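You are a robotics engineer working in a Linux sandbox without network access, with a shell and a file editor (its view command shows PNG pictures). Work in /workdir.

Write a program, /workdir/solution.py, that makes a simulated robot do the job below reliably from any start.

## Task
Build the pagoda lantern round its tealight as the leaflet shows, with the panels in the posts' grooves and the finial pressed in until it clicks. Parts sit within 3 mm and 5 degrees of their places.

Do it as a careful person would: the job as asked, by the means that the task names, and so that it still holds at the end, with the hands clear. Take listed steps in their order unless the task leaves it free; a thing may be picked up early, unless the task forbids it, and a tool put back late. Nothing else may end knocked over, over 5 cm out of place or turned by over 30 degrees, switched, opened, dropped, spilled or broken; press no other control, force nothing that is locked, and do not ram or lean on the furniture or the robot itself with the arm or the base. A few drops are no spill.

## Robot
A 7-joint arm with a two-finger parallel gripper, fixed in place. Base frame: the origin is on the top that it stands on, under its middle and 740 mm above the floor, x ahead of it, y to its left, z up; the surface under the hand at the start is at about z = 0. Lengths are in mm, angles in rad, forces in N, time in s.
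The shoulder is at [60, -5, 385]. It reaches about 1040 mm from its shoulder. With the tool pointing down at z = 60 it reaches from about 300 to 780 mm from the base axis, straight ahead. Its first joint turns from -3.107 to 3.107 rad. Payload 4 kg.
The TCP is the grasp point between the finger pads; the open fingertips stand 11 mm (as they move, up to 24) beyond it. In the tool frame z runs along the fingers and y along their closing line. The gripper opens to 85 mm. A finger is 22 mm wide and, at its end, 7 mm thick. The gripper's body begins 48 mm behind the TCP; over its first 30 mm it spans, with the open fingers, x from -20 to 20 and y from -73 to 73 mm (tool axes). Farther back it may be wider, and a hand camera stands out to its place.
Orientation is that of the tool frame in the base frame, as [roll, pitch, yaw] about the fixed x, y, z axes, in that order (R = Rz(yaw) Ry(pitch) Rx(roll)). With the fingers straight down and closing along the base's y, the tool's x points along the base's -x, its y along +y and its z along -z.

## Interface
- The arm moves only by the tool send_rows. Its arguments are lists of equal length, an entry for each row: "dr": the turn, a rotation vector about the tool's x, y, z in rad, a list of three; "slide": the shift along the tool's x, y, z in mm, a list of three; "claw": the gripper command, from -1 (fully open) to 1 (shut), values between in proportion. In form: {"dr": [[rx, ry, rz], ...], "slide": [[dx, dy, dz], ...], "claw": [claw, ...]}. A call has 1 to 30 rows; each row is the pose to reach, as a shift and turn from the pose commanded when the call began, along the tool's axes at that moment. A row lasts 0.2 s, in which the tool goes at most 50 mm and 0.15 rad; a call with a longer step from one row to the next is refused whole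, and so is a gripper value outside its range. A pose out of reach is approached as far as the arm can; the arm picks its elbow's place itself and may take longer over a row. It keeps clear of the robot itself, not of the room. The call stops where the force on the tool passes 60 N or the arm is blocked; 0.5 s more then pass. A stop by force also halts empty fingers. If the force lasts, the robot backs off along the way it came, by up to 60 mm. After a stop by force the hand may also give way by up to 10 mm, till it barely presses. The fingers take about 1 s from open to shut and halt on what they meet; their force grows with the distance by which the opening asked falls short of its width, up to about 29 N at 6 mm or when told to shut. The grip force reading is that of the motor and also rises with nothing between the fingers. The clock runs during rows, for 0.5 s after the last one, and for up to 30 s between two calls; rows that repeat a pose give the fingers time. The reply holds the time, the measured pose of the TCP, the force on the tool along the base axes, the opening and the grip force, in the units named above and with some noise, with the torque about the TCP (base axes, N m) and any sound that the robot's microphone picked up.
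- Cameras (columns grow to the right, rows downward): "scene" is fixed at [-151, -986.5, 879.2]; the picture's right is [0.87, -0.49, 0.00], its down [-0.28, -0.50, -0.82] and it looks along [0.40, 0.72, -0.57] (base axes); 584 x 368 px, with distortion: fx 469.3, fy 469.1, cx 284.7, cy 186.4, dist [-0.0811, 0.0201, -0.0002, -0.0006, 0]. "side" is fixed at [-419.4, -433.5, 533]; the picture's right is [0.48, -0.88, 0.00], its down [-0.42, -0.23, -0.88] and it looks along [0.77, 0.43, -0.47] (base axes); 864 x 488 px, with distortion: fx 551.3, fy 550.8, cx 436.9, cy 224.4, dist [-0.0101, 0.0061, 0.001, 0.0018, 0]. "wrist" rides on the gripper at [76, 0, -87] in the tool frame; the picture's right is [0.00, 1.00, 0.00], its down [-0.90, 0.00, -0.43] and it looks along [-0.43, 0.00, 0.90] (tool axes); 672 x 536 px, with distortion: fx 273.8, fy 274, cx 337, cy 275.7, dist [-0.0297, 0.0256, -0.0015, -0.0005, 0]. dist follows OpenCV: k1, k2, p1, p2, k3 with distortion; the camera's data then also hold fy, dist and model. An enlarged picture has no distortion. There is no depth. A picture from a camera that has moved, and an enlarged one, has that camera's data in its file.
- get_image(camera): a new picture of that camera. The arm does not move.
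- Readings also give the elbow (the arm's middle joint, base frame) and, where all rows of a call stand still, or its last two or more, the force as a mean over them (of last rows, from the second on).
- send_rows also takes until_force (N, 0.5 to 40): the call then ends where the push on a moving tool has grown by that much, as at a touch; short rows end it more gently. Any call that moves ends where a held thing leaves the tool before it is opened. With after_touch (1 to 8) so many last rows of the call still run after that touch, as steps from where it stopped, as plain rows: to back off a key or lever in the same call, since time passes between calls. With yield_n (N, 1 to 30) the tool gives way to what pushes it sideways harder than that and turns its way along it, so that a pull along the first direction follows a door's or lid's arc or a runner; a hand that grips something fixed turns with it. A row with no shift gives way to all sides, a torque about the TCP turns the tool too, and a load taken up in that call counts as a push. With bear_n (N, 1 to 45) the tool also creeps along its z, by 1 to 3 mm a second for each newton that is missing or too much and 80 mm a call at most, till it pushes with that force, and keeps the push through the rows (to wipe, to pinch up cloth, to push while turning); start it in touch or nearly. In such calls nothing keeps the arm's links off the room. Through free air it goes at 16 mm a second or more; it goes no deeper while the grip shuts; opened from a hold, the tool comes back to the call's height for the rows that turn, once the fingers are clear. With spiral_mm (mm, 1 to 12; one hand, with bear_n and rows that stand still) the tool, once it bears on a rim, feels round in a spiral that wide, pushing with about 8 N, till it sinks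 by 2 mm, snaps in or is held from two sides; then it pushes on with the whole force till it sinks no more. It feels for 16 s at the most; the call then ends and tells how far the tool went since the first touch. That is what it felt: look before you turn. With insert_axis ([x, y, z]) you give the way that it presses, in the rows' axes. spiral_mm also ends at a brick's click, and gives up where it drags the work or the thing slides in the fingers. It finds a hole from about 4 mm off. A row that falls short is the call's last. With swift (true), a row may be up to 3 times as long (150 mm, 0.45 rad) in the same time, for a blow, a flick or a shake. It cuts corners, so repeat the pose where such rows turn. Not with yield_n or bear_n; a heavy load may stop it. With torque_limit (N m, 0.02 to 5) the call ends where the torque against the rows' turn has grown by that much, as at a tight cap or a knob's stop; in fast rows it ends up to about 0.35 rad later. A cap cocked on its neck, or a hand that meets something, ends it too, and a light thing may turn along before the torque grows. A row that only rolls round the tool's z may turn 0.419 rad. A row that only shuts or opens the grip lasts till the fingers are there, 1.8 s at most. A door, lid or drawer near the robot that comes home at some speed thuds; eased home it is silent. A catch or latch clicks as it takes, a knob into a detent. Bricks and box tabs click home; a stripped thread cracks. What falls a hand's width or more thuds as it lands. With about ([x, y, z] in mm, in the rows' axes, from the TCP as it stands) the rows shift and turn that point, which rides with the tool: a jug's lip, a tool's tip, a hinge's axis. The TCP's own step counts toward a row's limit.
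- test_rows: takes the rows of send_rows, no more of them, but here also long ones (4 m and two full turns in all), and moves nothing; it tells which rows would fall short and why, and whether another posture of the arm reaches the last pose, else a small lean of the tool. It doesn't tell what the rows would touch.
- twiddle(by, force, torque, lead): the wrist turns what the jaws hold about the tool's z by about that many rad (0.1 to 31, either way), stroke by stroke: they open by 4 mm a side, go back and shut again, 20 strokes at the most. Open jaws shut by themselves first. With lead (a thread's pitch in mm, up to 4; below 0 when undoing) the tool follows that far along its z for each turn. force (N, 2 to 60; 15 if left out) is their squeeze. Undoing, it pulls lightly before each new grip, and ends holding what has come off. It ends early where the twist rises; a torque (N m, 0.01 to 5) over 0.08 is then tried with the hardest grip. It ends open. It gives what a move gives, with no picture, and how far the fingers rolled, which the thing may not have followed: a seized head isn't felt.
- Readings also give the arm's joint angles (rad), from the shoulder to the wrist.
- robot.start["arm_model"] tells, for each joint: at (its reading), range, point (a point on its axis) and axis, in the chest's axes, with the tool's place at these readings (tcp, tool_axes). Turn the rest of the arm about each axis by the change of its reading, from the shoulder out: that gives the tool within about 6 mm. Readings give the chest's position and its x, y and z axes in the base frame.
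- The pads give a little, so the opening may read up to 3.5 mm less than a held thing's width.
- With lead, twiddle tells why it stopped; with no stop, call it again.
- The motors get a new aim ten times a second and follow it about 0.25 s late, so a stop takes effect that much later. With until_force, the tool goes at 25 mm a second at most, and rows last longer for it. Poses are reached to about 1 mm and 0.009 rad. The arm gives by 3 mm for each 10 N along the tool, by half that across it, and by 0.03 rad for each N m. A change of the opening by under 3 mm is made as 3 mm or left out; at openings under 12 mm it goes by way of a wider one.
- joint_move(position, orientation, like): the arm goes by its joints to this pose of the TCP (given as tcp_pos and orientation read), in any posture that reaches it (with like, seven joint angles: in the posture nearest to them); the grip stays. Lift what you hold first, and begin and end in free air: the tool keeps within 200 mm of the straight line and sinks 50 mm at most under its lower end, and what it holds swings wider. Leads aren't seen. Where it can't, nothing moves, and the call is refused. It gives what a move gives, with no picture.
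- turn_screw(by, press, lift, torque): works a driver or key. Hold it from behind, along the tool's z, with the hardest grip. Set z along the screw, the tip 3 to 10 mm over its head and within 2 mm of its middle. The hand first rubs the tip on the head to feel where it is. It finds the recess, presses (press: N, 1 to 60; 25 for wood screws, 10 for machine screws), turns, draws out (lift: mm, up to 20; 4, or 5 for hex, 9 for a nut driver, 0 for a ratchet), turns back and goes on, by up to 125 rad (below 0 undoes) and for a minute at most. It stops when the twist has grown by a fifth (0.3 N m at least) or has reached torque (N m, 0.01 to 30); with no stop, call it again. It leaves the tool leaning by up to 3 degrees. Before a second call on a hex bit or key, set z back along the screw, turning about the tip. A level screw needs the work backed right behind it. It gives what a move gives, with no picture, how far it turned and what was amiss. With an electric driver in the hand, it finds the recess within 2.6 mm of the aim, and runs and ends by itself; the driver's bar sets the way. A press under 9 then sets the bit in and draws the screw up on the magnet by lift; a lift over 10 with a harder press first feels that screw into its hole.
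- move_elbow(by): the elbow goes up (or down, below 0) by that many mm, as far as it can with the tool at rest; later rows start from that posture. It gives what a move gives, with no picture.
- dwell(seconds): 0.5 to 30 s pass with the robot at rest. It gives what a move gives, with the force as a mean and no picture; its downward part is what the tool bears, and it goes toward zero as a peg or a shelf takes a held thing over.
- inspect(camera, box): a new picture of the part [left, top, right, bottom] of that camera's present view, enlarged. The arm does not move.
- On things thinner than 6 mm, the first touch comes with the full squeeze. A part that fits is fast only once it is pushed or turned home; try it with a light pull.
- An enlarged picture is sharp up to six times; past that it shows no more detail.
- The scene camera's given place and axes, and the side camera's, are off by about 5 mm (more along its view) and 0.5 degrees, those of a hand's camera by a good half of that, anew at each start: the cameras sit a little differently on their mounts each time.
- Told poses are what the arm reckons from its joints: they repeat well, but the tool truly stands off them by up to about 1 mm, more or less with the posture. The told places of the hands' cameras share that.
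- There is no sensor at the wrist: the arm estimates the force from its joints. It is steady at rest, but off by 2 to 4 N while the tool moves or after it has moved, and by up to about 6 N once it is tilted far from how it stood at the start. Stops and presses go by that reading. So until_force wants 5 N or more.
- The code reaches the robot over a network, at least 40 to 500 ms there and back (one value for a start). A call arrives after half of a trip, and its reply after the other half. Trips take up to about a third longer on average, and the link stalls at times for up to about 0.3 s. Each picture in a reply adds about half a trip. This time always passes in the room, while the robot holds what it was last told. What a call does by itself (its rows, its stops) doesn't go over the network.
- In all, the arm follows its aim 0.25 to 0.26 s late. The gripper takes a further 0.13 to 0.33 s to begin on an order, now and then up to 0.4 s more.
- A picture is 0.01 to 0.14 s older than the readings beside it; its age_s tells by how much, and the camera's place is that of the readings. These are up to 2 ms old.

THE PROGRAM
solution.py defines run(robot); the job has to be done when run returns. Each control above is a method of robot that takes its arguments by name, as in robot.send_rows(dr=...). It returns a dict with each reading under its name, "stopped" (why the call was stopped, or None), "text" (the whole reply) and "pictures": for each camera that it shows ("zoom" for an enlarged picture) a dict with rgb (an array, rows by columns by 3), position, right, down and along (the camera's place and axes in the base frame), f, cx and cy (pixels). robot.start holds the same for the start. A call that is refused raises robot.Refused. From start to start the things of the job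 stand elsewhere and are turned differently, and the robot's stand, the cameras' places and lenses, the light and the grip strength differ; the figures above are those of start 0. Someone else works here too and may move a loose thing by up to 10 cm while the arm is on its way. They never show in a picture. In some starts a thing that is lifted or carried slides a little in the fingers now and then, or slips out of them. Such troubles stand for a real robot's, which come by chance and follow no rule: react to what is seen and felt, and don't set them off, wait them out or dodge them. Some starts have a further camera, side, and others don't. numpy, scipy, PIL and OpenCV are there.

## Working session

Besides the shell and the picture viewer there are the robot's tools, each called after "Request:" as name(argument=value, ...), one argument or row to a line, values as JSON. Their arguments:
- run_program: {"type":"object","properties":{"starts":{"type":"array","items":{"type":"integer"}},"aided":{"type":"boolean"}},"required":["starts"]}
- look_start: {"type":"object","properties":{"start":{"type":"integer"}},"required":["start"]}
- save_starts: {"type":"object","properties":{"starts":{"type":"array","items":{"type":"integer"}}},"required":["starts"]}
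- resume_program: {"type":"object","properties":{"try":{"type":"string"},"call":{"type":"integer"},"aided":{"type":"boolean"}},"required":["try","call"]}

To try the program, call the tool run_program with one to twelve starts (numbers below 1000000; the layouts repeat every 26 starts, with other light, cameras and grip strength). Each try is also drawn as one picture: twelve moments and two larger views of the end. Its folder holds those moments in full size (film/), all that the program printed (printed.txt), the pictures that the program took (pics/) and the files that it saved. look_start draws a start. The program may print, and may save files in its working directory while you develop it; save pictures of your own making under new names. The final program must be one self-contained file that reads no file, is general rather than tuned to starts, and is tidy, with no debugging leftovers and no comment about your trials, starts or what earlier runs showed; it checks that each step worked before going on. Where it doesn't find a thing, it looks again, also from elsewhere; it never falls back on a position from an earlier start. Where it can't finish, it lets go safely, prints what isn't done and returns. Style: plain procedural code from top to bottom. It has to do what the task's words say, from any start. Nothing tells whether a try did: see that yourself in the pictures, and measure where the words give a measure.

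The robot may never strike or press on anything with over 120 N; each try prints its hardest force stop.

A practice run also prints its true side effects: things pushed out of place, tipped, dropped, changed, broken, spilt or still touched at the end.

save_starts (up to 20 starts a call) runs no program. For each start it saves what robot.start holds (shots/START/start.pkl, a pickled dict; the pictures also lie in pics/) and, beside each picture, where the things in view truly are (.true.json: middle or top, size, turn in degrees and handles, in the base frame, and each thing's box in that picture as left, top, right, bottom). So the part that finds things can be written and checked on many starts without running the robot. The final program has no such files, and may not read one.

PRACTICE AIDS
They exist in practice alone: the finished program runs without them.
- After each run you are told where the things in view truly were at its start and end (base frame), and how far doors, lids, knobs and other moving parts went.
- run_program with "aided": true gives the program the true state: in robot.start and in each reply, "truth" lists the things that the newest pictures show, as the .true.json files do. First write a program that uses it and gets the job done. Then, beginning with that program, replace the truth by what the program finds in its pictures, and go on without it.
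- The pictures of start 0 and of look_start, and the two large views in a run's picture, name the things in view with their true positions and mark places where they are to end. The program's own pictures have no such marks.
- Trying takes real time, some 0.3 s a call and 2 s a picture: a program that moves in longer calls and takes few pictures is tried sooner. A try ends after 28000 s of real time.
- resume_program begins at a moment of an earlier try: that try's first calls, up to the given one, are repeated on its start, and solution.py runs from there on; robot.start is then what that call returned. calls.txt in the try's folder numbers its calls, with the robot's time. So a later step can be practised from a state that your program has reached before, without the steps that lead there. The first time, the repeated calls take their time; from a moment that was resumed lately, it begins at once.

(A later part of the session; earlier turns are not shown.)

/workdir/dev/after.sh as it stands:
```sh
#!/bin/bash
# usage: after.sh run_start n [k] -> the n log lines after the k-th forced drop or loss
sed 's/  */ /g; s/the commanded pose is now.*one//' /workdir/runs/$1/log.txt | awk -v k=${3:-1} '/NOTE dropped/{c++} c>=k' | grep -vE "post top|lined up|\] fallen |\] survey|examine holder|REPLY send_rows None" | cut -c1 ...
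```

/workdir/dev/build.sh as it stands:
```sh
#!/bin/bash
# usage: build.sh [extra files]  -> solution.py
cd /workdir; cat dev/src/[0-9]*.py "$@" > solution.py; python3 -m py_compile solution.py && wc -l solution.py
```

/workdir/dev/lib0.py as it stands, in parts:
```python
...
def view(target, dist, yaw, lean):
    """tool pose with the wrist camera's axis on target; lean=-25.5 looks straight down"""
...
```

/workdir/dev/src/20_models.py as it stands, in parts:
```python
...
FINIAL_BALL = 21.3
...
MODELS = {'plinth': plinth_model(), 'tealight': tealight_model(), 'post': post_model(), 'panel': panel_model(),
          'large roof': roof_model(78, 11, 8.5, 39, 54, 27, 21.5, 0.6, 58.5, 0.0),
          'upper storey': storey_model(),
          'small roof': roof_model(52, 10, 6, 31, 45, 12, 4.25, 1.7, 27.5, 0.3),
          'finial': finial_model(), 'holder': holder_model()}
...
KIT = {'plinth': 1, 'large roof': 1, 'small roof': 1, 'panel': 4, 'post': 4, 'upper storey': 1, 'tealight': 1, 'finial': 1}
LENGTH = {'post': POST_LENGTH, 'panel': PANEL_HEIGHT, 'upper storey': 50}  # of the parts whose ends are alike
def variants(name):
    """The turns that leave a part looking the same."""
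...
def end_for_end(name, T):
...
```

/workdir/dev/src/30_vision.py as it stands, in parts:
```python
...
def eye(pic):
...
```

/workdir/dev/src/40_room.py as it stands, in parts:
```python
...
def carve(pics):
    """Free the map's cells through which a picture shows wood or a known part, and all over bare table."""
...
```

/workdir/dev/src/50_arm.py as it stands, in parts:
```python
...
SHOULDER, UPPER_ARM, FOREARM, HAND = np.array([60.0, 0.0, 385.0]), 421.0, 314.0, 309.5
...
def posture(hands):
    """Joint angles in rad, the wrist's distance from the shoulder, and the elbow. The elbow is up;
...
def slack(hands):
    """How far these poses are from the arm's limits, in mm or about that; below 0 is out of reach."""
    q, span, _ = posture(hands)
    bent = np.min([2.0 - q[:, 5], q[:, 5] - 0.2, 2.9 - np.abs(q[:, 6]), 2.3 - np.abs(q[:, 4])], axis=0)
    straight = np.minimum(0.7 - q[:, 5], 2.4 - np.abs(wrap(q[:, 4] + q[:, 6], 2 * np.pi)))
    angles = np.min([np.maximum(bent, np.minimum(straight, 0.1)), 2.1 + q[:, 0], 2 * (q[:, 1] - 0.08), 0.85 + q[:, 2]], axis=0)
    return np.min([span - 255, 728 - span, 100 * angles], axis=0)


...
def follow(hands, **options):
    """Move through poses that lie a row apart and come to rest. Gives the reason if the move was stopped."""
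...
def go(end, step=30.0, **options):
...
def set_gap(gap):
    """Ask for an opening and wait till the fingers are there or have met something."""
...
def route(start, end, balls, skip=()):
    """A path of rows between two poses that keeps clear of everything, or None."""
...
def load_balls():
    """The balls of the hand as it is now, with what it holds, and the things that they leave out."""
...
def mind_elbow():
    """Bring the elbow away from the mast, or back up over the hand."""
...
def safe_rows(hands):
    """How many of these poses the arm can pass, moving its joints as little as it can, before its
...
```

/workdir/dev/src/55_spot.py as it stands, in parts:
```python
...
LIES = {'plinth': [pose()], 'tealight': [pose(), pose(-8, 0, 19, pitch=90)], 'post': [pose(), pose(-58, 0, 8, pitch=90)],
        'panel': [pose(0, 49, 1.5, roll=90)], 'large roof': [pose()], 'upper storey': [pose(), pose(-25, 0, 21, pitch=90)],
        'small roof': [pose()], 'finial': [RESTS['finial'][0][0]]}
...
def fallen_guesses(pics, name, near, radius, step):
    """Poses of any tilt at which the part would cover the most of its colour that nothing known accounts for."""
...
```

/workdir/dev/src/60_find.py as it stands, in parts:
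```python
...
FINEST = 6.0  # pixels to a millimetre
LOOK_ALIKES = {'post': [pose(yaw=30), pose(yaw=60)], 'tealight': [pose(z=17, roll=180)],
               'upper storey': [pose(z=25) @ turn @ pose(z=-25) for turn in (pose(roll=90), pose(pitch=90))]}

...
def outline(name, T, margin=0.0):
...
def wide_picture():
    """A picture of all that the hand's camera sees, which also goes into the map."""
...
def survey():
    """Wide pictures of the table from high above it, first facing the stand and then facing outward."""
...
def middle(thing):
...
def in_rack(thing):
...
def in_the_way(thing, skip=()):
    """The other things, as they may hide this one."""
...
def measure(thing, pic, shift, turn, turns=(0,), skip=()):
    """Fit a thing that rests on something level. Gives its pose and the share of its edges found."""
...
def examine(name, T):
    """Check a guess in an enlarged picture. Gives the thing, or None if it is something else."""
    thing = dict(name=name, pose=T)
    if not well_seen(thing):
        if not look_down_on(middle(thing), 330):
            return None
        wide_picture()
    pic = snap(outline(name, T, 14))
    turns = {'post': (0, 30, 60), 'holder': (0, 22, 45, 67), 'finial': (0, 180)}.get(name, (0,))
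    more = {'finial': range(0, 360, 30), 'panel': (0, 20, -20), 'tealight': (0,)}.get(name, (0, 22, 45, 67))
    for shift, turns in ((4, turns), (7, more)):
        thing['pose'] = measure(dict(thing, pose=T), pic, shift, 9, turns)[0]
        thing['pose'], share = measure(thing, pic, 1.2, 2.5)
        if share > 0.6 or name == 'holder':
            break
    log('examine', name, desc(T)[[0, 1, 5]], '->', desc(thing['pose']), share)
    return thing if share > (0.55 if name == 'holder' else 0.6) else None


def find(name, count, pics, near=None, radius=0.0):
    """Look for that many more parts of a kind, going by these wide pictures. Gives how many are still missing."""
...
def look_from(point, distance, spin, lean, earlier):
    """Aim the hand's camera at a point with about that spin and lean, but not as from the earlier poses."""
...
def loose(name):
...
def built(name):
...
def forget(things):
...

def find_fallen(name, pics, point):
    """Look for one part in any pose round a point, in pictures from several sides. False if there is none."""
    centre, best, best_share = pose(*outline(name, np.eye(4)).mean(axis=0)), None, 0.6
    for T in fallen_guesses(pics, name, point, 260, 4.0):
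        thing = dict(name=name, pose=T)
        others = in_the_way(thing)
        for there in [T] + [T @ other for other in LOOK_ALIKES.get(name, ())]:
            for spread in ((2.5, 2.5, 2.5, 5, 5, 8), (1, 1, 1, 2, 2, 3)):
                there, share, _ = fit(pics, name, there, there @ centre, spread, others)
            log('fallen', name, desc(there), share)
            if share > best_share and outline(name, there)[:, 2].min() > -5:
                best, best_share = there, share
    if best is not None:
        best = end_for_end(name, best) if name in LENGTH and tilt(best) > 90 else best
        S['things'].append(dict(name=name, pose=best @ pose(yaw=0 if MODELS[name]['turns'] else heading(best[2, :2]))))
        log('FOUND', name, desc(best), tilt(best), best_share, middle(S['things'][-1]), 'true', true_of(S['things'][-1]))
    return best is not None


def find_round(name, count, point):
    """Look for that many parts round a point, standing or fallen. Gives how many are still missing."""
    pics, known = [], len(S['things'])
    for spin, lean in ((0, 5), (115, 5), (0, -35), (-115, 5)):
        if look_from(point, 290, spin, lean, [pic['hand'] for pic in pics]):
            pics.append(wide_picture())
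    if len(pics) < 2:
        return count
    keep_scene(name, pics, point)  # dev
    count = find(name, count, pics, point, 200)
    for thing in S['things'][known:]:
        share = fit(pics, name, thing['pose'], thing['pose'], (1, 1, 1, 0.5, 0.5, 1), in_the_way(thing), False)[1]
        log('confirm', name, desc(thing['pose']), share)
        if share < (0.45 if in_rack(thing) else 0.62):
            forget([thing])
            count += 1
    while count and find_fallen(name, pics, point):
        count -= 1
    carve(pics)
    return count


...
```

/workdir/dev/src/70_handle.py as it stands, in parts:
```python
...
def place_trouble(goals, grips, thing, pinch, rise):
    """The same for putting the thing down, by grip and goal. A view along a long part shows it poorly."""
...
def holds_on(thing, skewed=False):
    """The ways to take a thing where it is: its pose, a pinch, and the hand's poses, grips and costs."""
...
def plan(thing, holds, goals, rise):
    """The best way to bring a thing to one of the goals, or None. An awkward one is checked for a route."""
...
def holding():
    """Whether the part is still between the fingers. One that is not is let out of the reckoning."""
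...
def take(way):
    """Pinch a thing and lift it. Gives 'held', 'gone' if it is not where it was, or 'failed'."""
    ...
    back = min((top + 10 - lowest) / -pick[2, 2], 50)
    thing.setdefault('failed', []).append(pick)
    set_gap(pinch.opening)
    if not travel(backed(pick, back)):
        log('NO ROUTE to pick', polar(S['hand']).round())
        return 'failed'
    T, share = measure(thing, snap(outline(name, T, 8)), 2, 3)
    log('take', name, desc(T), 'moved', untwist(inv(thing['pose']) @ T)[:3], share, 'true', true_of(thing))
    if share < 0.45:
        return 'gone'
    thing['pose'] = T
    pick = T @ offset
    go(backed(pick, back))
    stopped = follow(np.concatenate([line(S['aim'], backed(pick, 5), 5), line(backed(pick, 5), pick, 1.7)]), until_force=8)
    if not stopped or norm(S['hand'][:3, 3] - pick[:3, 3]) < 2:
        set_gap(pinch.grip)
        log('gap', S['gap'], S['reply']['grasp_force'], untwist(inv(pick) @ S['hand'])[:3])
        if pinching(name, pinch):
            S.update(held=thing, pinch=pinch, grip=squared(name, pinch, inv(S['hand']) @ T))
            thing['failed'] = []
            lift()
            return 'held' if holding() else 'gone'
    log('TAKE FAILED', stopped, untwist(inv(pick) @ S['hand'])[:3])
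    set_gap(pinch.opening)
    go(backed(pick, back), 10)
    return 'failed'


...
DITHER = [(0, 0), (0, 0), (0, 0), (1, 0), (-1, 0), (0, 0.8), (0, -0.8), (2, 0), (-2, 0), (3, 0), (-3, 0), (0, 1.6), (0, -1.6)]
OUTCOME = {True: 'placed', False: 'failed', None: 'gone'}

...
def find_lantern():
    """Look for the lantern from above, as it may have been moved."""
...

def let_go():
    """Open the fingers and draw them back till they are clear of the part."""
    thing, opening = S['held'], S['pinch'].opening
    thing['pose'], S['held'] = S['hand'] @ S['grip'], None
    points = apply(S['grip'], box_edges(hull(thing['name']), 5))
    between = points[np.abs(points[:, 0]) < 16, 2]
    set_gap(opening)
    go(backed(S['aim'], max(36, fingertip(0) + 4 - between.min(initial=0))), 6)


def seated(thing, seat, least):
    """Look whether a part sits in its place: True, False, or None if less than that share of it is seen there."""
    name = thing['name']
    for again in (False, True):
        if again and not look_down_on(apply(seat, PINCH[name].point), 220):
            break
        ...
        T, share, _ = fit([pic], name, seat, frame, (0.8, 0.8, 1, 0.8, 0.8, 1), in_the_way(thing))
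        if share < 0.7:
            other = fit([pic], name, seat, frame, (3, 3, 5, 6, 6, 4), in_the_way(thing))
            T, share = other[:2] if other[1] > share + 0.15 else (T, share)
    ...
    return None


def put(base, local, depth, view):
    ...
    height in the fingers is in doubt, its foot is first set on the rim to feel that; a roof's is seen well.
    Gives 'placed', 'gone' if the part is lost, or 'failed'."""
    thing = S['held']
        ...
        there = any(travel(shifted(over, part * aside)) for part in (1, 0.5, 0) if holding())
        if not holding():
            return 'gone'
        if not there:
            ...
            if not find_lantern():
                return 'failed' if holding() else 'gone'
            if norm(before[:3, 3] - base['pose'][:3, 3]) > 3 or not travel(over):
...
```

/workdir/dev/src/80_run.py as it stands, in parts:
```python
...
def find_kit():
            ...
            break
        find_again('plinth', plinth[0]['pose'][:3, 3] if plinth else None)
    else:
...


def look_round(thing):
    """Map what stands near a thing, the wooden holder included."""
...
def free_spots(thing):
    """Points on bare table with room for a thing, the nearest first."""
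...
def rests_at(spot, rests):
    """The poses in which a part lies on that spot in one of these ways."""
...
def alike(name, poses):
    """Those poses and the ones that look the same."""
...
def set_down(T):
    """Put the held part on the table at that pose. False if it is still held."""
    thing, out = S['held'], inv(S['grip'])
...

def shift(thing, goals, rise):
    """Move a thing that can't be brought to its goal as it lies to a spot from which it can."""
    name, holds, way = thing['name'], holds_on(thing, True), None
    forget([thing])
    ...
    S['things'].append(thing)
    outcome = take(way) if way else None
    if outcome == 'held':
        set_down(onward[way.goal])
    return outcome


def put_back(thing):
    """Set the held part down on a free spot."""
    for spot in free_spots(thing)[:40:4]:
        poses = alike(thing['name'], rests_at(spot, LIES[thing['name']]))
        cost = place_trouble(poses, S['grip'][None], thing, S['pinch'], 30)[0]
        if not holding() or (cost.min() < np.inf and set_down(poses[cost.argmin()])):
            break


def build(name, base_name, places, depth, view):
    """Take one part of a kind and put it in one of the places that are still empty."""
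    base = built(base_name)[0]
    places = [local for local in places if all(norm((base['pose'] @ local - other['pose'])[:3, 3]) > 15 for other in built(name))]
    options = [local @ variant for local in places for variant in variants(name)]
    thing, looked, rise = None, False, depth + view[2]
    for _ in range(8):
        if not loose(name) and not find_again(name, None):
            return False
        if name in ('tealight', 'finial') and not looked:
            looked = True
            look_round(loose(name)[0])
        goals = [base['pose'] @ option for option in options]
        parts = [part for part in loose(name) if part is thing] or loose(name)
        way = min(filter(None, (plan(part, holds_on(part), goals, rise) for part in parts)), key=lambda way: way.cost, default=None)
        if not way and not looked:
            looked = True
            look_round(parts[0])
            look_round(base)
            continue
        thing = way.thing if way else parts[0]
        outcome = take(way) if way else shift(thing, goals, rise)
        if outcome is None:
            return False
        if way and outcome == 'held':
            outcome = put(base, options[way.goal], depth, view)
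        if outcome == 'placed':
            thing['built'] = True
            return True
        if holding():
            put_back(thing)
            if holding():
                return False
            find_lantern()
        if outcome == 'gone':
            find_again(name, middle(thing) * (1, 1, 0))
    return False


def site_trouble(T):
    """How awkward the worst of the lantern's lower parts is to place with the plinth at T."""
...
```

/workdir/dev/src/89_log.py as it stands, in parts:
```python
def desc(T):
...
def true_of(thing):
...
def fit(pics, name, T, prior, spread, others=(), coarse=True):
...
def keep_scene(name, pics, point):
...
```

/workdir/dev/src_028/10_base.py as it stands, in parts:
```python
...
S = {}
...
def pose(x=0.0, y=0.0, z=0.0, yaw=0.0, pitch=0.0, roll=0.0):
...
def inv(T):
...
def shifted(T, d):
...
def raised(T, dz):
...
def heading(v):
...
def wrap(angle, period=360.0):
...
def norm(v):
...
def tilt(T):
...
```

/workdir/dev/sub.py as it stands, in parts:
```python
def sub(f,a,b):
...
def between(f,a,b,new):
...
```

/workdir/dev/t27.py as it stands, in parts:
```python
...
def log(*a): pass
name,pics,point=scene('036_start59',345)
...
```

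View /workdir/out/a.png

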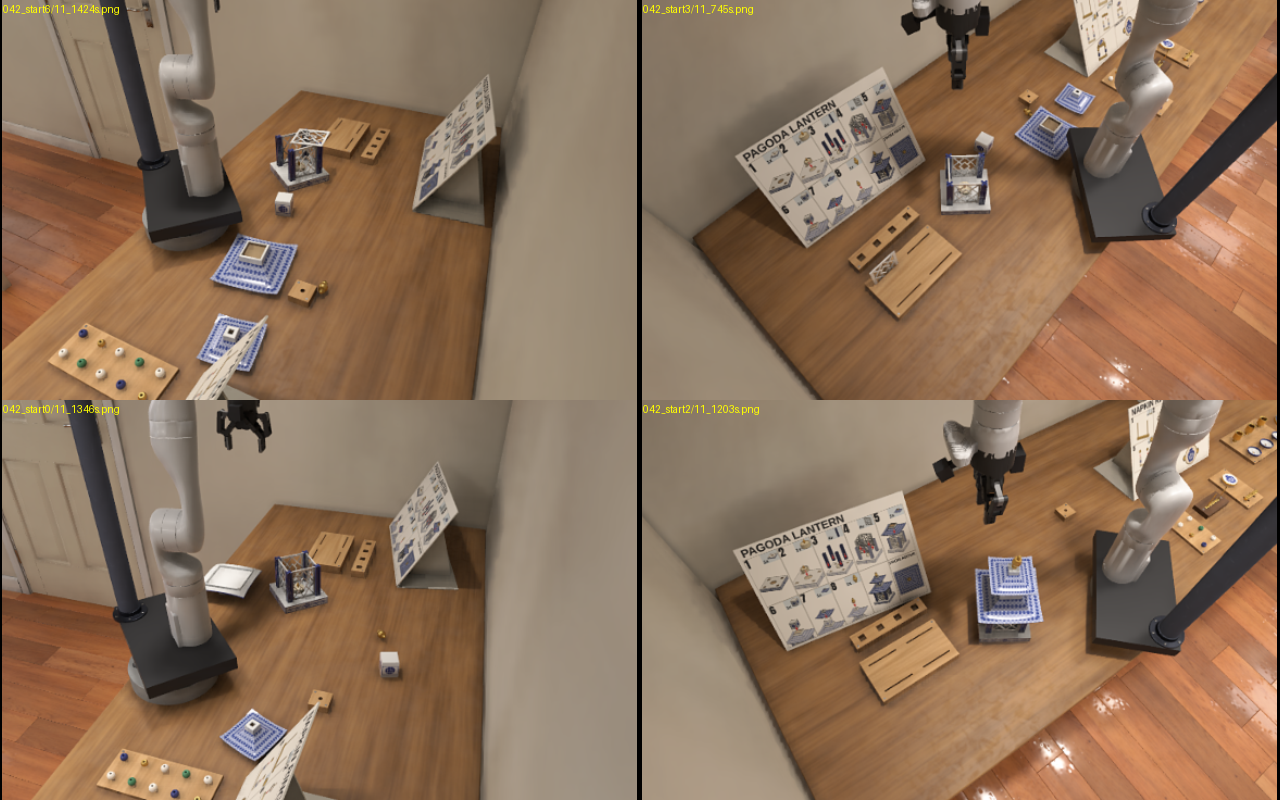

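```bash
cd /workdir && W=190 dev/after.sh 042_start2 400 1 | grep -v "examine " | sed -n '/plan upper storey/,$p' | head -70; cat runs/042_start2/printed.txt | tail -n 3
```

```text
[377 860 93] plan upper storey cost 4.76 pick [-71. 453. 50. -0. -0. 33.] place [ 28. 327. 242. -0. 0. -15.]
[382 872 93] take upper storey [ 207.73 -427.86 0.84 -0.04 0.01 51.8 ] moved [ 0.01 0.11 -0.06] 0.78 true ([208.0, -428.0, 25.0], -38.0, 0, [0.0, 50.0])
[386 880 93] gap 42.0 29.6 [ 0.14 0.35 -0.13]
[390 890 94] held upper storey [-0.15 0.08 0.04] [-0.03 -0.07 -0.03] 0.82 [0.82 0.82 0.38 0.37 0.81]
[390 890 94] base large roof [348.87 153.5 116.9 0.02 0.06 102.58] [ 0.04 -0.03 -0.05] 1.0
[393 899 94] lowered [ 0.14 -0.11 0.99] [-0.04 -0.03 -0.01] True [0.2, 0.0, 1.9]
[396 903 95] placed upper storey [ 0.07 -0.12 0.57 -0.28 -0.02 -0.14] 0.77 true ([349.0, 154.0, 187.0], 13.0, 0, [162.0, 212.0])
[396 903 95] plan small roof cost 13.11 pick [-100. 294. 60. -8. 0. 87.] place [ 28. 329. 291. 2. 7. -15.]
[402 916 95] take small roof [ 4.69 -289.59 1.18 -0.01 0.06 76.98] moved [-0.21 0.07 -0.55] 0.88 true ([4.0, -290.0, 23.0], -13.0, 0, [0.0, 45.0])
[406 923 95] gap 23.9 29.8 [-0.01 0.02 0.07]
[411 936 97] held small roof [0.11 0.06 0.11] [-0.11 0.15 -0.09] 0.78 [0.78 0.78 0.33 0.27 0.8 ]
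[411 936 97] base upper storey [349.27 153.6 162.85 -0.23 0.05 102.57] [-0.1 -0.29 0.39] 0.72
[414 945 97] lowered [-0.11 0.11 0.54] [-0.05 -0.12 -0.25] True [-0.2, -0.1, 3.6]
[417 950 97] placed small roof [-0.26 0.55 0.14 0.23 0.01 -0.26] 0.86 true ([349.0, 153.0, 228.0], 12.0, 0, [205.0, 250.0])
[423 959 98] plan finial cost 52.59 pick [-72. 382. 29. 6. -15. 21.] place [ 25. 322. 291. 87. -19. -102.]
[427 967 99] take finial [ 192.41 -385.6 16.73 -179.91 74.47 -51.33] moved [-0.77 0.12 -0.05] 0.79 true ([178.0, -368.0, 10.0], 174.0, 105, [-9.0, 29.0])
[431 976 99] gap 21.2 29.5 [-0.01 0.16 -0.45]
[435 989 99] NOTE dropped ('finial', 0) 0.7 [447. -19. 259.]
[435 989 99] LOST finial [ 447.3 -19. 259. -130.09 47.71 -46.79] true ([200.0, -120.0, 10.0], -103.0, 106, [-10.0, 30.0])
[448 1018 104] FOUND finial [ 183.68 -126.05 1.57 20.52 63.57 45.81] 65.36 0.64 [ 203.71 -118.04 11.64] true ([200.0, -120.0, 10.0], -103.0, 106, [-10.0, 30.0])
[448 1018 104] plan finial cost 22.21 pick [-37. 190. 26. -40. 23. 60.] place [ 26. 328. 306. 19. 3. 98.]
[452 1033 104] take finial [ 185.7 -125.52 2.97 -0.05 -65.47 -156.84] moved [0.41 0.32 2.47] 0.98 true ([200.0, -120.0, 10.0], -103.0, 106, [-10.0, 30.0])
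[456 1041 104] gap 21.2 29.9 [ 0.16 -0.34 -0.52]
[461 1052 105] held finial [-0.67 0.14 0.48] [0. 0.09 0. ] 0.75 [0.75 0.56 0.61 0.56 0.55]
[461 1052 105] base small roof [348.64 153.27 205.94 -0.11 0.23 102.29] [ 0.04 -0.04 -0.06] 0.88
[464 1059 105] lowered [-0.98 -0.06 9.18] [0.05 0.07 0.09] True [0.0, 1.7, 4.3]
[464 1059 105] MISSED finial 9.18 
[467 1063 106] held finial [ 1.48 0.01 -0.31] [-0.03 -4.5 -0. ] 0.85 [0.54 0.47 0.55 0.47 0.61 0.85 0.86]
[467 1063 106] base small roof [349.73 152.15 205.86 -0.17 0.25 101.99] [-1.33 -0.83 -0.09] 0.86
[470 1070 106] lowered [-1.15 -0.42 9.68] [ 0.05 -0.21 0.12] True [-1.0, 0.5, 3.1]
[470 1070 106] MISSED finial 9.68 
[473 1074 107] held finial [ 0.39 -0. -0.51] [-0. -1. -0.01] 0.89 [0.89 0.69 0.72 0.71 0.71 0.89 0.88]
[473 1074 107] base small roof [350. 152. 205.84 -0.09 0.19 101.94] [-0.2 -0.23 -0.02] 0.79
[476 1080 107] lowered [-0.95 -0.25 9.42] [ 0.03 -0.2 0.08] True [-0.7, 0.2, 5.3]
[476 1080 107] MISSED finial 9.42 
[479 1084 108] held finial [ 0.01 -0.02 -0.51] [ 0.01 -0.04 -0. ] 0.87 [0.91 0.68 0.71 0.7 0.7 0.87 0.87]
[479 1084 108] base small roof [350.06 151.77 205.92 -0.07 0.2 101.97] [-0.24 -0.01 0.08] 0.77
[482 1091 108] lowered [1.13 0.04 9.73] [ 0.04 -0.1 0.22] True [-0.4, 1.8, 4.6]
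[482 1091 108] MISSED finial 9.73 
[485 1094 108] held finial [ 0.01 0.01 -0.42] [-0.01 0.04 -0. ] 0.89 [0.93 0.75 0.72 0.69 0.72 0.89 0.89]
[485 1094 109] base small roof [350.31 151.86 205.99 -0.07 0.2 101.87] [ 0.03 -0.26 0.06] 0.73
[488 1101 109] lowered [-1.26 -0.73 9.19] [-0.18 0.22 -0.09] True [0.0, 0.9, 4.6]
[488 1101 109] MISSED finial 9.19 
[491 1105 109] held finial [ 0.03 -0. -0.6 ] [-0. -0.13 -0. ] 0.87 [0.83 0.69 0.71 0.65 0.69 0.87 0.85]
[491 1105 110] base small roof [350.43 151.8 205.98 -0.07 0.22 101.89] [-0.08 -0.11 -0.01] 0.75
[494 1112 110] lowered [-0.77 -0.2 9.58] [0.24 0.01 0.11] True [0.2, 0.8, 4.3]
[494 1112 110] MISSED finial 9.58 
[497 1116 110] held finial [-0.11 0.06 -0.4 ] [-0.02 0.17 -0.01] 0.89 [0.55 0.65 0.68 0.68 0.69 0.89 0.88]
[497 1116 111] base small roof [350.12 151.72 205.89 -0.06 0.23 101.82] [-0.01 0.33 -0.09] 0.74
[500 1123 111] lowered [-0.73 -0.38 9.64] [ 0.02 -0.08 0.2 ] True [-0.7, 0.2, 5.0]
[500 1123 111] MISSED finial 9.64 
[503 1127 111] held finial [ 0.02 -0.05 -0.48] [ 0.01 -0. -0. ] 0.91 [0.91 0.67 0.72 0.71 0.69 0.91 0.89]
[503 1127 112] base small roof [350.41 151.81 205.92 -0.07 0.22 101.77] [ 0.02 -0.31 0.03] 0.8
[506 1134 112] lowered [ 1.05 -0.42 9.7 ] [ 0.11 -0. -0.25] True [-0.1, 0.9, 5.1]
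[506 1134 112] MISSED finial 9.7 
[509 1138 112] held finial [ 0.06 -0.02 -0.49] [ 0. -0.03 -0. ] 0.87 [0.91 0.69 0.7 0.69 0.66 0.87 0.87]
[509 1138 113] base small roof [350.57 151.59 205.7 -0.07 0.23 101.73] [-0.25 -0.11 -0.22] 0.76
[512 1145 113] lowered [-1.61 -0.63 9.46] [-0.14 0.08 0.13] True [-0.1, -0.5, 7.4]
[512 1145 113] MISSED finial 9.46 
[515 1149 113] held finial [ 0.02 -0.02 -0.48] [ 0.01 -0. -0. ] 0.9 [0.62 0.71 0.73 0.71 0.75 0.9 0.91]
[515 1149 114] base small roof [350.23 152.72 205.89 -0.09 0.24 101.67] [1.18 0.1 0.19] 0.77
[518 1156 114] lowered [ 2.03 -0.09 9.64] [-0.19 0.22 0.12] True [-0.9, 0.5, 4.8]
[518 1156 114] MISSED finial 9.64 
[521 1160 114] held finial [ 0.04 0.02 -0.38] [-0. -0.13 0. ] 0.89 [0.79 0.73 0.74 0.74 0.75 0.89 0.88]
[521 1160 115] base small roof [350.66 151.45 205.87 -0.08 0.22 101.54] [-1.34 -0.16 -0.03] 0.76
[524 1167 115] lowered [-2.65 -0.15 9.32] [-0.05 -0.15 -0.15] True [-0.8, 0.5, 7.5]
[524 1167 115] MISSED finial 9.32 
[527 1171 115] held finial [ 0.06 0. -0.53] [-0. -0.26 -0. ] 0.9 [0.92 0.72 0.75 0.74 0.78 0.9 0.9 ]
[527 1171 115] base small roof [350.3 153.17 206.06 -0.09 0.25 101.55] [1.76 0.01 0.2 ] 0.78
[530 1178 115] lowered [-0.39 0.58 9.57] [ 0.07 0.16 -0.16] True [-0.9, 0.5, 4.6]
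Not done: not in place: finial
```

```bash
cd /workdir && W=190 dev/after.sh 042_start2 400 2 | grep -v "examine " | tail -n 12; python3 dev/fv.py 042_start2 461,467,479,527 0; cat dev/fv.py
```

```text
[521 1160 115] base small roof [350.66 151.45 205.87 -0.08 0.22 101.54] [-1.34 -0.16 -0.03] 0.76
[524 1167 115] lowered [-2.65 -0.15 9.32] [-0.05 -0.15 -0.15] True [-0.8, 0.5, 7.5]
[524 1167 115] MISSED finial 9.32 
[527 1171 115] held finial [ 0.06 0. -0.53] [-0. -0.26 -0. ] 0.9 [0.92 0.72 0.75 0.74 0.78 0.9 0.9 ]
[527 1171 115] base small roof [350.3 153.17 206.06 -0.09 0.25 101.55] [1.76 0.01 0.2 ] 0.78
[530 1178 115] lowered [-0.39 0.58 9.57] [ 0.07 0.16 -0.16] True [-0.9, 0.5, 4.6]
[530 1178 115] MISSED finial 9.57 
[534 1183 116] held finial [ 0.07 -0.03 -0.46] [ 0.01 0.01 -0. ] 0.9 [0.64 0.65 0.71 0.68 0.73 0.9 0.9 ]
[534 1183 116] base small roof [350.34 153.13 205.93 -0.08 0.21 101.5 ] [-0.05 -0.03 -0.13] 0.78
[537 1190 116] lowered [-0.56 -1.17 9.51] [-0.09 -0.17 0.07] True [-0.5, 1.1, 4.9]
[537 1190 116] MISSED finial 9.51 
[542 1203 117] END rss 480
461 [('finial', 0.75), ('finial', 0.56), ('finial', 0.61), ('finial', 0.56), ('finial', 0.55), ('small roof', 0.88)] 665.0 [ 26. 328. 307.  19.   3.  99.]
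# usage: fv.py run_start call [k] [x0 y0 x1 y1 as fractions] -> out/a.png with all fits of that call
import sys
exec(open('/workdir/dev/rp.py').read())
R=records(sys.argv[1]); ims=[]
k=float(sys.argv[3]) if len(sys.argv)>3 else 1
for c in map(int,sys.argv[2].split(',')):
    rs=[r for r in R if r['calls']==c]
    p=pic_of(rs[0])
    print(c,[(r['name'],round(r['found'][1],2)) for r in rs],p['f'],polar(p['hand']).round())
    im=draw(p,[(r['name'],r['found'][0]) for r in rs],(),int(k))
    if len(sys.argv)>4:
        b=list(map(float,sys.argv[4:8])); h,w=im.shape[:2]; im=im[int(b[1]*h):int(b[3]*h),int(b[0]*w):int(b[2]*w)]
    ims.append(im)
from PIL import Image
h=min(i.shape[0] for i in ims)
Image.fromarray(np.hstack([i[:h] for i in ims])).save('/workdir/out/a.png')Traceback (most recent call last):
  File "/workdir/dev/fv.py", line 10, in <module>
    im=draw(p,[(r['name'],r['found'][0]) for r in rs],(),int(k))
  File "<string>", line 16, in draw
cv2.error: OpenCV(4.12.0) /io/opencv/modules/imgproc/src/resize.cpp:4211: error: (-215:Assertion failed) inv_scale_x > 0 in function 'resize'
```

```bash
cd /workdir && python3 dev/fv.py 042_start2 461,479 1; cat runs/042_start2/printed.txt | head; ls runs/042_start2/ | grep state
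```

```text
461 [('finial', 0.75), ('finial', 0.56), ('finial', 0.61), ('finial', 0.56), ('finial', 0.55), ('small roof', 0.88)] 665.0 [ 26. 328. 307.  19.   3.  99.]
479 [('finial', 0.91), ('finial', 0.68), ('finial', 0.71), ('finial', 0.7), ('finial', 0.7), ('finial', 0.87), ('finial', 0.87), ('small roof', 0.77)] 657.4 [ 26. 329. 304.  24.   4.  99.]
Not done: not in place: finial
state_10_358.pkl.gz
state_11_377.pkl.gz
state_12_396.pkl.gz
state_13_417.pkl.gz
state_1_105.pkl.gz
state_2_129.pkl.gz
state_3_146.pkl.gz
state_4_163.pkl.gz
state_5_181.pkl.gz
state_6_198.pkl.gz
state_7_251.pkl.gz
state_8_270.pkl.gz
state_9_287.pkl.gz
state_scene_219.pkl.gz
state_scene_448.pkl.gz
```

View /workdir/out/a.png

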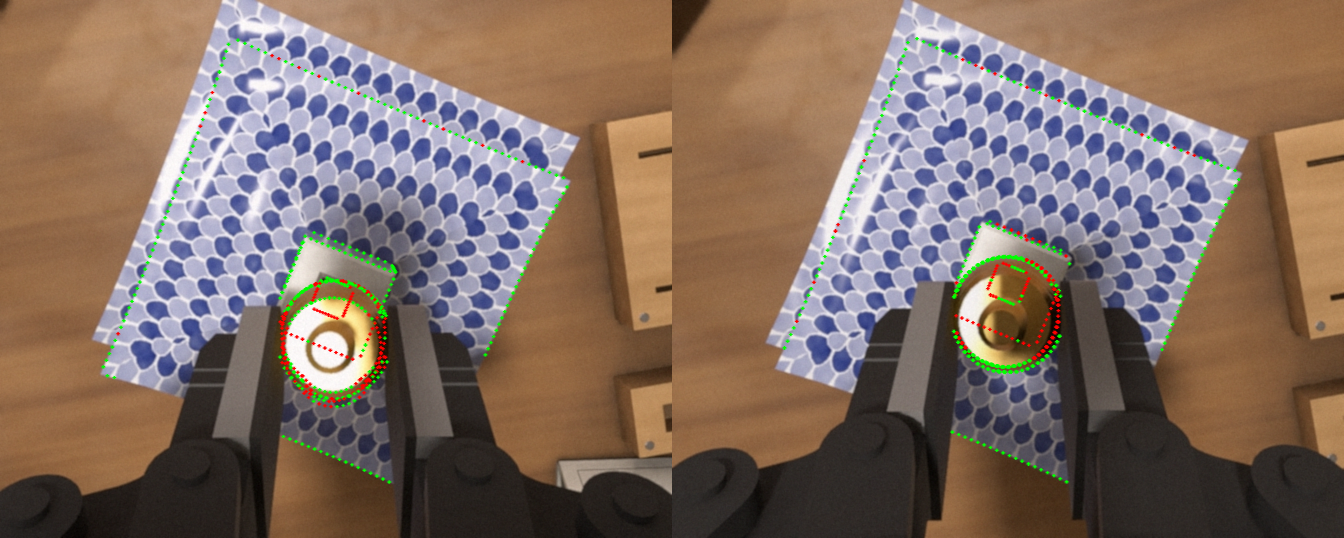

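```bash
cd /workdir && python3 - <<'P'
import glob,re,numpy as np
for d in sorted(glob.glob('runs/03[456]_start*')+glob.glob('runs/040_start*')):
    Q=[]
    try:
        for l in open(d+'/joints.txt'):
            m=re.findall(r'\[([^\]]*)\]',l)
            Q.append([int(l.split()[0])]+list(map(float,m[1].split())))
    except Exception as e: continue
    Q=np.array(Q); s=Q[:,5]+Q[:,7]; k=np.abs(s[3:]).argmax()+3
    print(d[5:],'max|s| %.2f at %d'%(abs(s[k]),Q[k,0]),Q[k,5:],'n>2.95',(np.abs(s[3:])>2.95).sum(),'minq6 %.2f'%Q[3:,6].min())
P
```

```text
034_start1 max|s| 2.68 at 6 [-0.28  1.61  2.96] n>2.95 0 minq6 0.15
034_start17 max|s| 2.69 at 6 [-0.3   1.62  2.99] n>2.95 0 minq6 0.12
034_start23 max|s| 2.77 at 60 [0.8  1.47 1.97] n>2.95 0 minq6 -0.04
034_start5 max|s| 2.67 at 6 [-0.24  1.6   2.91] n>2.95 0 minq6 -0.03
035_start26 max|s| 2.67 at 6 [-0.26  1.6   2.93] n>2.95 0 minq6 -0.04
035_start28 max|s| 2.69 at 6 [-0.28  1.61  2.97] n>2.95 0 minq6 -0.37
035_start29 max|s| 2.65 at 6 [ 0.25  1.59 -2.9 ] n>2.95 0 minq6 0.06
035_start30 max|s| 2.69 at 6 [-0.3   1.62  2.99] n>2.95 0 minq6 -0.04
035_start37 max|s| 2.69 at 8 [-0.27  1.61  2.96] n>2.95 0 minq6 -1.04
035_start38 max|s| 2.62 at 7 [-0.1   1.56  2.72] n>2.95 0 minq6 -0.08
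035_start46 max|s| 2.70 at 38 [0.34 1.42 2.36] n>2.95 0 minq6 -0.54
035_start49 max|s| 2.68 at 6 [ 0.3   1.61 -2.98] n>2.95 0 minq6 0.38
036_start49 max|s| 2.67 at 6 [ 0.3   1.61 -2.97] n>2.95 0 minq6 -0.02
036_start58 max|s| 2.67 at 6 [-0.24  1.59  2.91] n>2.95 0 minq6 -0.51
036_start59 max|s| 2.65 at 6 [ 0.22  1.59 -2.87] n>2.95 0 minq6 -0.06
036_start60 max|s| 2.69 at 6 [-0.28  1.61  2.97] n>2.95 0 minq6 -0.05
036_start61 max|s| 2.66 at 6 [-0.21  1.58  2.87] n>2.95 0 minq6 0.01
036_start62 max|s| 2.67 at 6 [-0.23  1.59  2.9 ] n>2.95 0 minq6 -0.27
036_start65 max|s| 2.69 at 6 [-0.3   1.62  2.99] n>2.95 0 minq6 -0.36
036_start66 max|s| 2.69 at 6 [-0.3   1.62  2.99] n>2.95 0 minq6 -0.12
040_start67 max|s| 2.70 at 6 [-0.3   1.62  3.  ] n>2.95 0 minq6 -0.52
040_start68 max|s| 3.10 at 260 [-0.66  1.18 -2.44] n>2.95 1 minq6 0.18
040_start70 max|s| 2.66 at 6 [-0.2   1.58  2.86] n>2.95 0 minq6 -0.02
040_start71 max|s| 2.68 at 6 [-0.27  1.61  2.95] n>2.95 0 minq6 -0.13
040_start73 max|s| 2.68 at 275 [ 0.01  1.01 -2.69] n>2.95 0 minq6 -0.11
040_start74 max|s| 2.69 at 6 [-0.3   1.61  2.99] n>2.95 0 minq6 0.04
040_start76 max|s| 2.69 at 58 [-0.04  1.34  2.73] n>2.95 0 minq6 -0.19
040_start77 max|s| 2.67 at 6 [-0.24  1.59  2.91] n>2.95 0 minq6 0.04
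```

```bash
cd /workdir && cat dev/sub.py && cp -r dev/src dev/src_042 && python3 - <<'P'
exec(open('dev/sub.py').read())
sub('50',"""2.9 - np.abs(q[:, 6]), 2.3 - np.abs(q[:, 4])], axis=0)
    straight = np.minimum(0.7 - q[:, 5], 2.4 - np.abs(wrap(q[:, 4] + q[:, 6], 2 * np.pi)))""",
"""2.9 - np.abs(q[:, 6]), 2.3 - np.abs(q[:, 4]), 2.95 - np.abs(roll)], axis=0)
    straight = np.minimum(0.7 - q[:, 5], 2.4 - np.abs(wrap(roll, 2 * np.pi)))""")
sub('50',"""    q, span, _ = posture(hands)
    bent""","""    q, span, _ = posture(hands)
    roll = q[:, 4] + q[:, 6]
    bent""")
sub('60',"""'tealight': [pose(z=17, roll=180)],
""","""'tealight': [pose(z=17, roll=180)], 'finial': [pose(z=2 * FINIAL_BALL, roll=180)],
""")
sub('60',"""        thing['pose'], share = measure(thing, pic, 1.2, 2.5)
        if share > 0.6 or name == 'holder':
            break
    log('examine', name, desc(T)[[0, 1, 5]], '->', desc(thing['pose']), share)
    return thing if share > (0.55 if name == 'holder' else 0.6) else None""",
"""        thing['pose'], thing['share'] = measure(thing, pic, 1.2, 2.5)
        if thing['share'] > 0.6 or name == 'holder':
            break
    log('examine', name, desc(T)[[0, 1, 5]], '->', desc(thing['pose']), thing['share'])
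    return thing if thing['share'] > (0.55 if name == 'holder' else 0.6) else None""")
between('60',"def find_fallen(",None,'''def find_fallen(name, pics, point):
    """The best match for a part in any pose round a point, in pictures from several sides."""
    centre, best, best_share = pose(*outline(name, np.eye(4)).mean(axis=0)), pose(*point), 0.0
    for T in fallen_guesses(pics, name, point, 260, 4.0):
        others = in_the_way(dict(name=name, pose=T))
        for there in [T] + [T @ other for other in LOOK_ALIKES.get(name, ())]:
            for spread in ((2.5, 2.5, 2.5, 5, 5, 8), (1, 1, 1, 2, 2, 3)):
                there, share, _ = fit(pics, name, there, there @ centre, spread, others)
            log('fallen', name, desc(there), share)
            if share > best_share and outline(name, there)[:, 2].min() > -5:
                best, best_share = there, share
    best = end_for_end(name, best) if name in LENGTH and tilt(best) > 90 else best
    thing = dict(name=name, pose=best @ pose(yaw=0 if MODELS[name]['turns'] else heading(best[2, :2])), share=best_share)
    log('FOUND', name, desc(best), tilt(best), best_share, middle(thing), 'true', true_of(thing))
    return thing


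def find_round(name, count, point, second_look=False):
    """Look for that many parts round a point, standing or fallen; a doubtful match gets a second look
    from close by. Gives how many are still missing."""
    pics, known = [], len(S['things'])
    for spin, lean in ((0, 5), (115, 5), (0, -35), (-115, 5)):
        if look_from(point * (1, 1, 0), 290, spin, lean, [pic['hand'] for pic in pics]):
            pics.append(wide_picture())
    if len(pics) < 2:
        return count
    keep_scene(name, pics, point)  # dev
    count = find(name, count, pics, point, 260)
    for thing in S['things'][known:]:
        share = fit(pics, name, thing['pose'], thing['pose'], (1, 1, 1, 0.5, 0.5, 1), in_the_way(thing), False)[1]
        log('confirm', name, desc(thing['pose']), share)
        if share < 0.62 and not (in_rack(thing) and thing['share'] > 0.78):
            forget([thing])
            count += 1
    while count:
        thing = find_fallen(name, pics, point)
        if thing['share'] < (0.66 if second_look else 0.76):
            break
        S['things'].append(thing)
        count -= 1
    carve(pics)
    return find_round(name, count, middle(thing), True) if count and thing['share'] > 0.55 and not second_look else count


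def find_again(name, near):
    """Look for the parts of a kind whose places are not known, first round that point. False if none is at hand."""
    missing = KIT[name] - len(built(name)) - len(loose(name))
    set_gap(85)
    if near is not None:
        missing = find_round(name, missing, near)
    if missing:
        pics = survey()
        missing = find(name, missing, pics)
        for T in fallen_guesses(pics, name, SHOULDER, 850, 7.0)[:3] if missing else ():
            missing = missing and find_round(name, missing, middle(dict(name=name, pose=T)), True)
    return bool(loose(name))
''')
sub('70',"""Gives 'held', 'gone' if it is not where it was, or 'failed'.\"\"\"""","""Gives 'held', 'moved' if it is not where it was, 'lost' if it slips out, or 'failed'.\"\"\"""")
sub('70',"""    if share < 0.45:
        return 'gone'""","""    if share < 0.45:
        return 'moved'""")
sub('70',"return 'held' if holding() else 'gone'","return 'held' if holding() else 'lost'")
sub('70',"None: 'gone'}","None: 'lost'}")
sub('70',"Gives 'placed', 'gone' if the part is lost, or 'failed'.","Gives 'placed', 'lost' or 'failed'.")
sub('70',"""        if not holding():
            return 'gone'""","""        if not holding():
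            return 'lost'""")
sub('70',"return 'failed' if holding() else 'gone'","return 'failed' if holding() else 'lost'")
sub('70',"        if share < 0.7:\n            other","        if share < 0.85:\n            other")
sub('80',"""        find_again('plinth', plinth""","""        forget(plinth)
        find_again('plinth', plinth""")
sub('80','''    """Put the held part on the table at that pose. False if it is still held."""''','''    """Put the held part on the table at that pose. False if it has not come to rest there."""''')
sub('80',"""            let_go()
            thing['pose'] = T
        elif holding():
            go(raised(S['aim'], 25), 5)
    return not holding()""","""            let_go()
            thing['pose'] = T
            return True
        go(raised(S['aim'], 25), 5)
    return False""")
sub('80','''to a spot from which it can."""''','''to a spot from which it can.
    Gives 'shifted', 'stuck' if there is no way, or what went wrong."""''')
sub('80',"""    outcome = take(way) if way else None
    if outcome == 'held':
        set_down(onward[way.goal])
    return outcome""","""    outcome = take(way) if way else 'stuck'
    if outcome == 'held':
        outcome = 'shifted' if set_down(onward[way.goal]) else 'lost'
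    return outcome""")
between('80',"def put_back(","def build(",'''def put_back(thing):
    """Set the held part down on a free spot, as it rests best or else as it is held."""
    held = S['hand'] @ S['grip']
    points = outline(thing['name'], held)
    as_held = shifted(held, -np.r_[points.mean(axis=0)[:2], points[:, 2].min()])
    for rests, spot in product((LIES[thing['name']], [as_held]), free_spots(thing)[:40:4]):
        poses = alike(thing['name'], rests_at(spot, rests))
        cost = place_trouble(poses, S['grip'][None], thing, S['pinch'], 30)[0]
        if not holding() or (cost.min() < np.inf and set_down(poses[cost.argmin()])):
            break


''')
between('80',"def build(","def site_trouble(",'''def build(name, base_name, places, depth, view):
    """Take one part of a kind, a fallen one first, and put it in one of the places that are still empty."""
    base = built(base_name)[0]
    places = [local for local in places if all(norm((base['pose'] @ local - other['pose'])[:3, 3]) > 15 for other in built(name))]
    options = [local @ variant for local in places for variant in variants(name)]
    thing, looked, outcomes, rise = None, False, [], depth + view[2]
    while len(outcomes) < 8 and outcomes.count('stuck') < 2 and (loose(name) or find_again(name, None)):
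        if name in ('tealight', 'finial') and not looked:
            looked = True
            look_round(loose(name)[0])
        goals = [base['pose'] @ option for option in options]
        parts = [part for part in loose(name) if part is thing] or loose(name)
        ways = filter(None, (plan(part, holds_on(part), goals, rise) for part in parts))
        way = min(ways, key=lambda way: way.cost + 100 * in_rack(way.thing), default=None)
        if not way and not looked:
            looked = True
            look_round(parts[0])
            look_round(base)
            continue
        thing = way.thing if way else parts[0]
        outcome = take(way) if way else shift(thing, goals, rise)
        if outcome == 'held':
            outcome = put(base, options[way.goal], depth, view)
        if outcome == 'placed':
            thing['built'] = True
            return True
        if holding():
            put_back(thing)
            if holding():
                return False
            find_lantern()
            outcome = 'lost'
        outcomes.append(outcome)
        if outcome in ('lost', 'moved', 'stuck'):
            forget([thing] if outcome == 'lost' else loose(name))
            find_again(name, middle(thing))
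    return False


''')
P
grep -n "gone" dev/src/*.py; cat > dev/droptest3.py <<'P'


plain_put, DROPPED = put, []


def drop_list():
    rng = np.random.default_rng(int(abs(S['robot'].start['tcp_pos'][0] * 10 + S['robot'].start['tcp_pos'][1] * 7)))
    return rng, [('post', int(rng.integers(4))), ('panel', int(rng.integers(2))), ('panel', 2 + int(rng.integers(2))), (str(rng.choice(['upper storey', 'small roof', 'finial'])), 0)]


def put(base, local, depth, view):
    name = S['held']['name']
    key = (name, len(built(name)))
    rng, drops = drop_list()
    if key in drops and key not in DROPPED and holding():
        DROPPED.append(key)
        hands = route(S['hand'], raised(base['pose'] @ local, depth + view[2]) @ inv(S['grip']), *load_balls())
        if hands is not None:
            count = int(rng.integers(2, 8, 4)[len(DROPPED) - 1])
            leg = hands[:min(count, len(hands) // 2)]
            while len(leg):
                count = safe_rows(leg)
                follow(leg[:count]); mind_elbow(); leg = leg[count:]
            S['claw'] = -1.0
            follow([S['aim']] * 5)
            log('NOTE dropped', key, S['hand'][:3, 3].round())
    return plain_put(base, local, depth, view)
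P
dev/build.sh dev/droptest3.py; cat dev/t27.py | head -40
```

```text
def sub(f,a,b):
    f='/workdir/dev/src/'+[x for x in __import__('os').listdir('/workdir/dev/src') if x.startswith(str(f))][0]
    s=open(f).read(); assert s.count(a)==1,(f,a,s.count(a)); open(f,'w').write(s.replace(a,b))
def between(f,a,b,new):
    f='/workdir/dev/src/'+[x for x in __import__('os').listdir('/workdir/dev/src') if x.startswith(str(f))][0]
    s=open(f).read(); i=s.index(a); j=s.index(b,i) if b else len(s); open(f,'w').write(s[:i]+new+s[j:])
2129 solution.py
exec(open('/workdir/dev/t23.py').read().split("for run,n in")[0])
def log(*a): pass
name,pics,point=scene('036_start59',345)
th=pickle.load(open('/tmp/th59.pkl','rb')); S['things'].append(th); carve(pics)
goals,rise=goals_for(name); W=plan(th,holds_on(th),goals,rise)
grip=inv(W.pick)@W.pose; start=shifted(W.pick,24*W.pose[:3,2]); balls=np.vstack([hand_balls(24),part_balls(name,grip)])
end=raised(goals[W.goal],27)@inv(grip)
print(polar(start).round(),clearance(start[None],balls,(th,)),slack(start[None]))
for d in (20,40,60,90,120,160):
    h=backed(start[None],d); print(d,polar(h[0]).round(),clearance(h,balls,(th,)).round(),slack(h).round())
for st in FIRST_STEPS:
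    h=path_through([polar(start),polar(start)+st+1e-3]); print(st[:3],clearance(h,balls,(th,)).round(),slack(h).round())
t=time.time(); r=route(start,end,balls,(th,)); print(r is not None,time.time()-t)
if r is not None: print(np.array([polar(h) for h in r[::3]]).round(),clearance(r,balls,(th,)).round())
print(accessible(end,balls,th))
ends=np.array([start,end]); lowest=150+(balls[:,2]+balls[:,3]).max(); print('lowest',lowest,clearance(ends,balls,(th,)))
for h in (lowest,lowest+90):
    print([best_path(ways_up(T,h),ends,balls,(th,))[1] for T in ends])
    for st in ways_up(start,h)[-12:]:
        H=path_through(st); print(np.round(st[1]),np.round(st[2]),clearance(H,balls,(th,)).round().astype(int),slack(H).round().astype(int).min())
```

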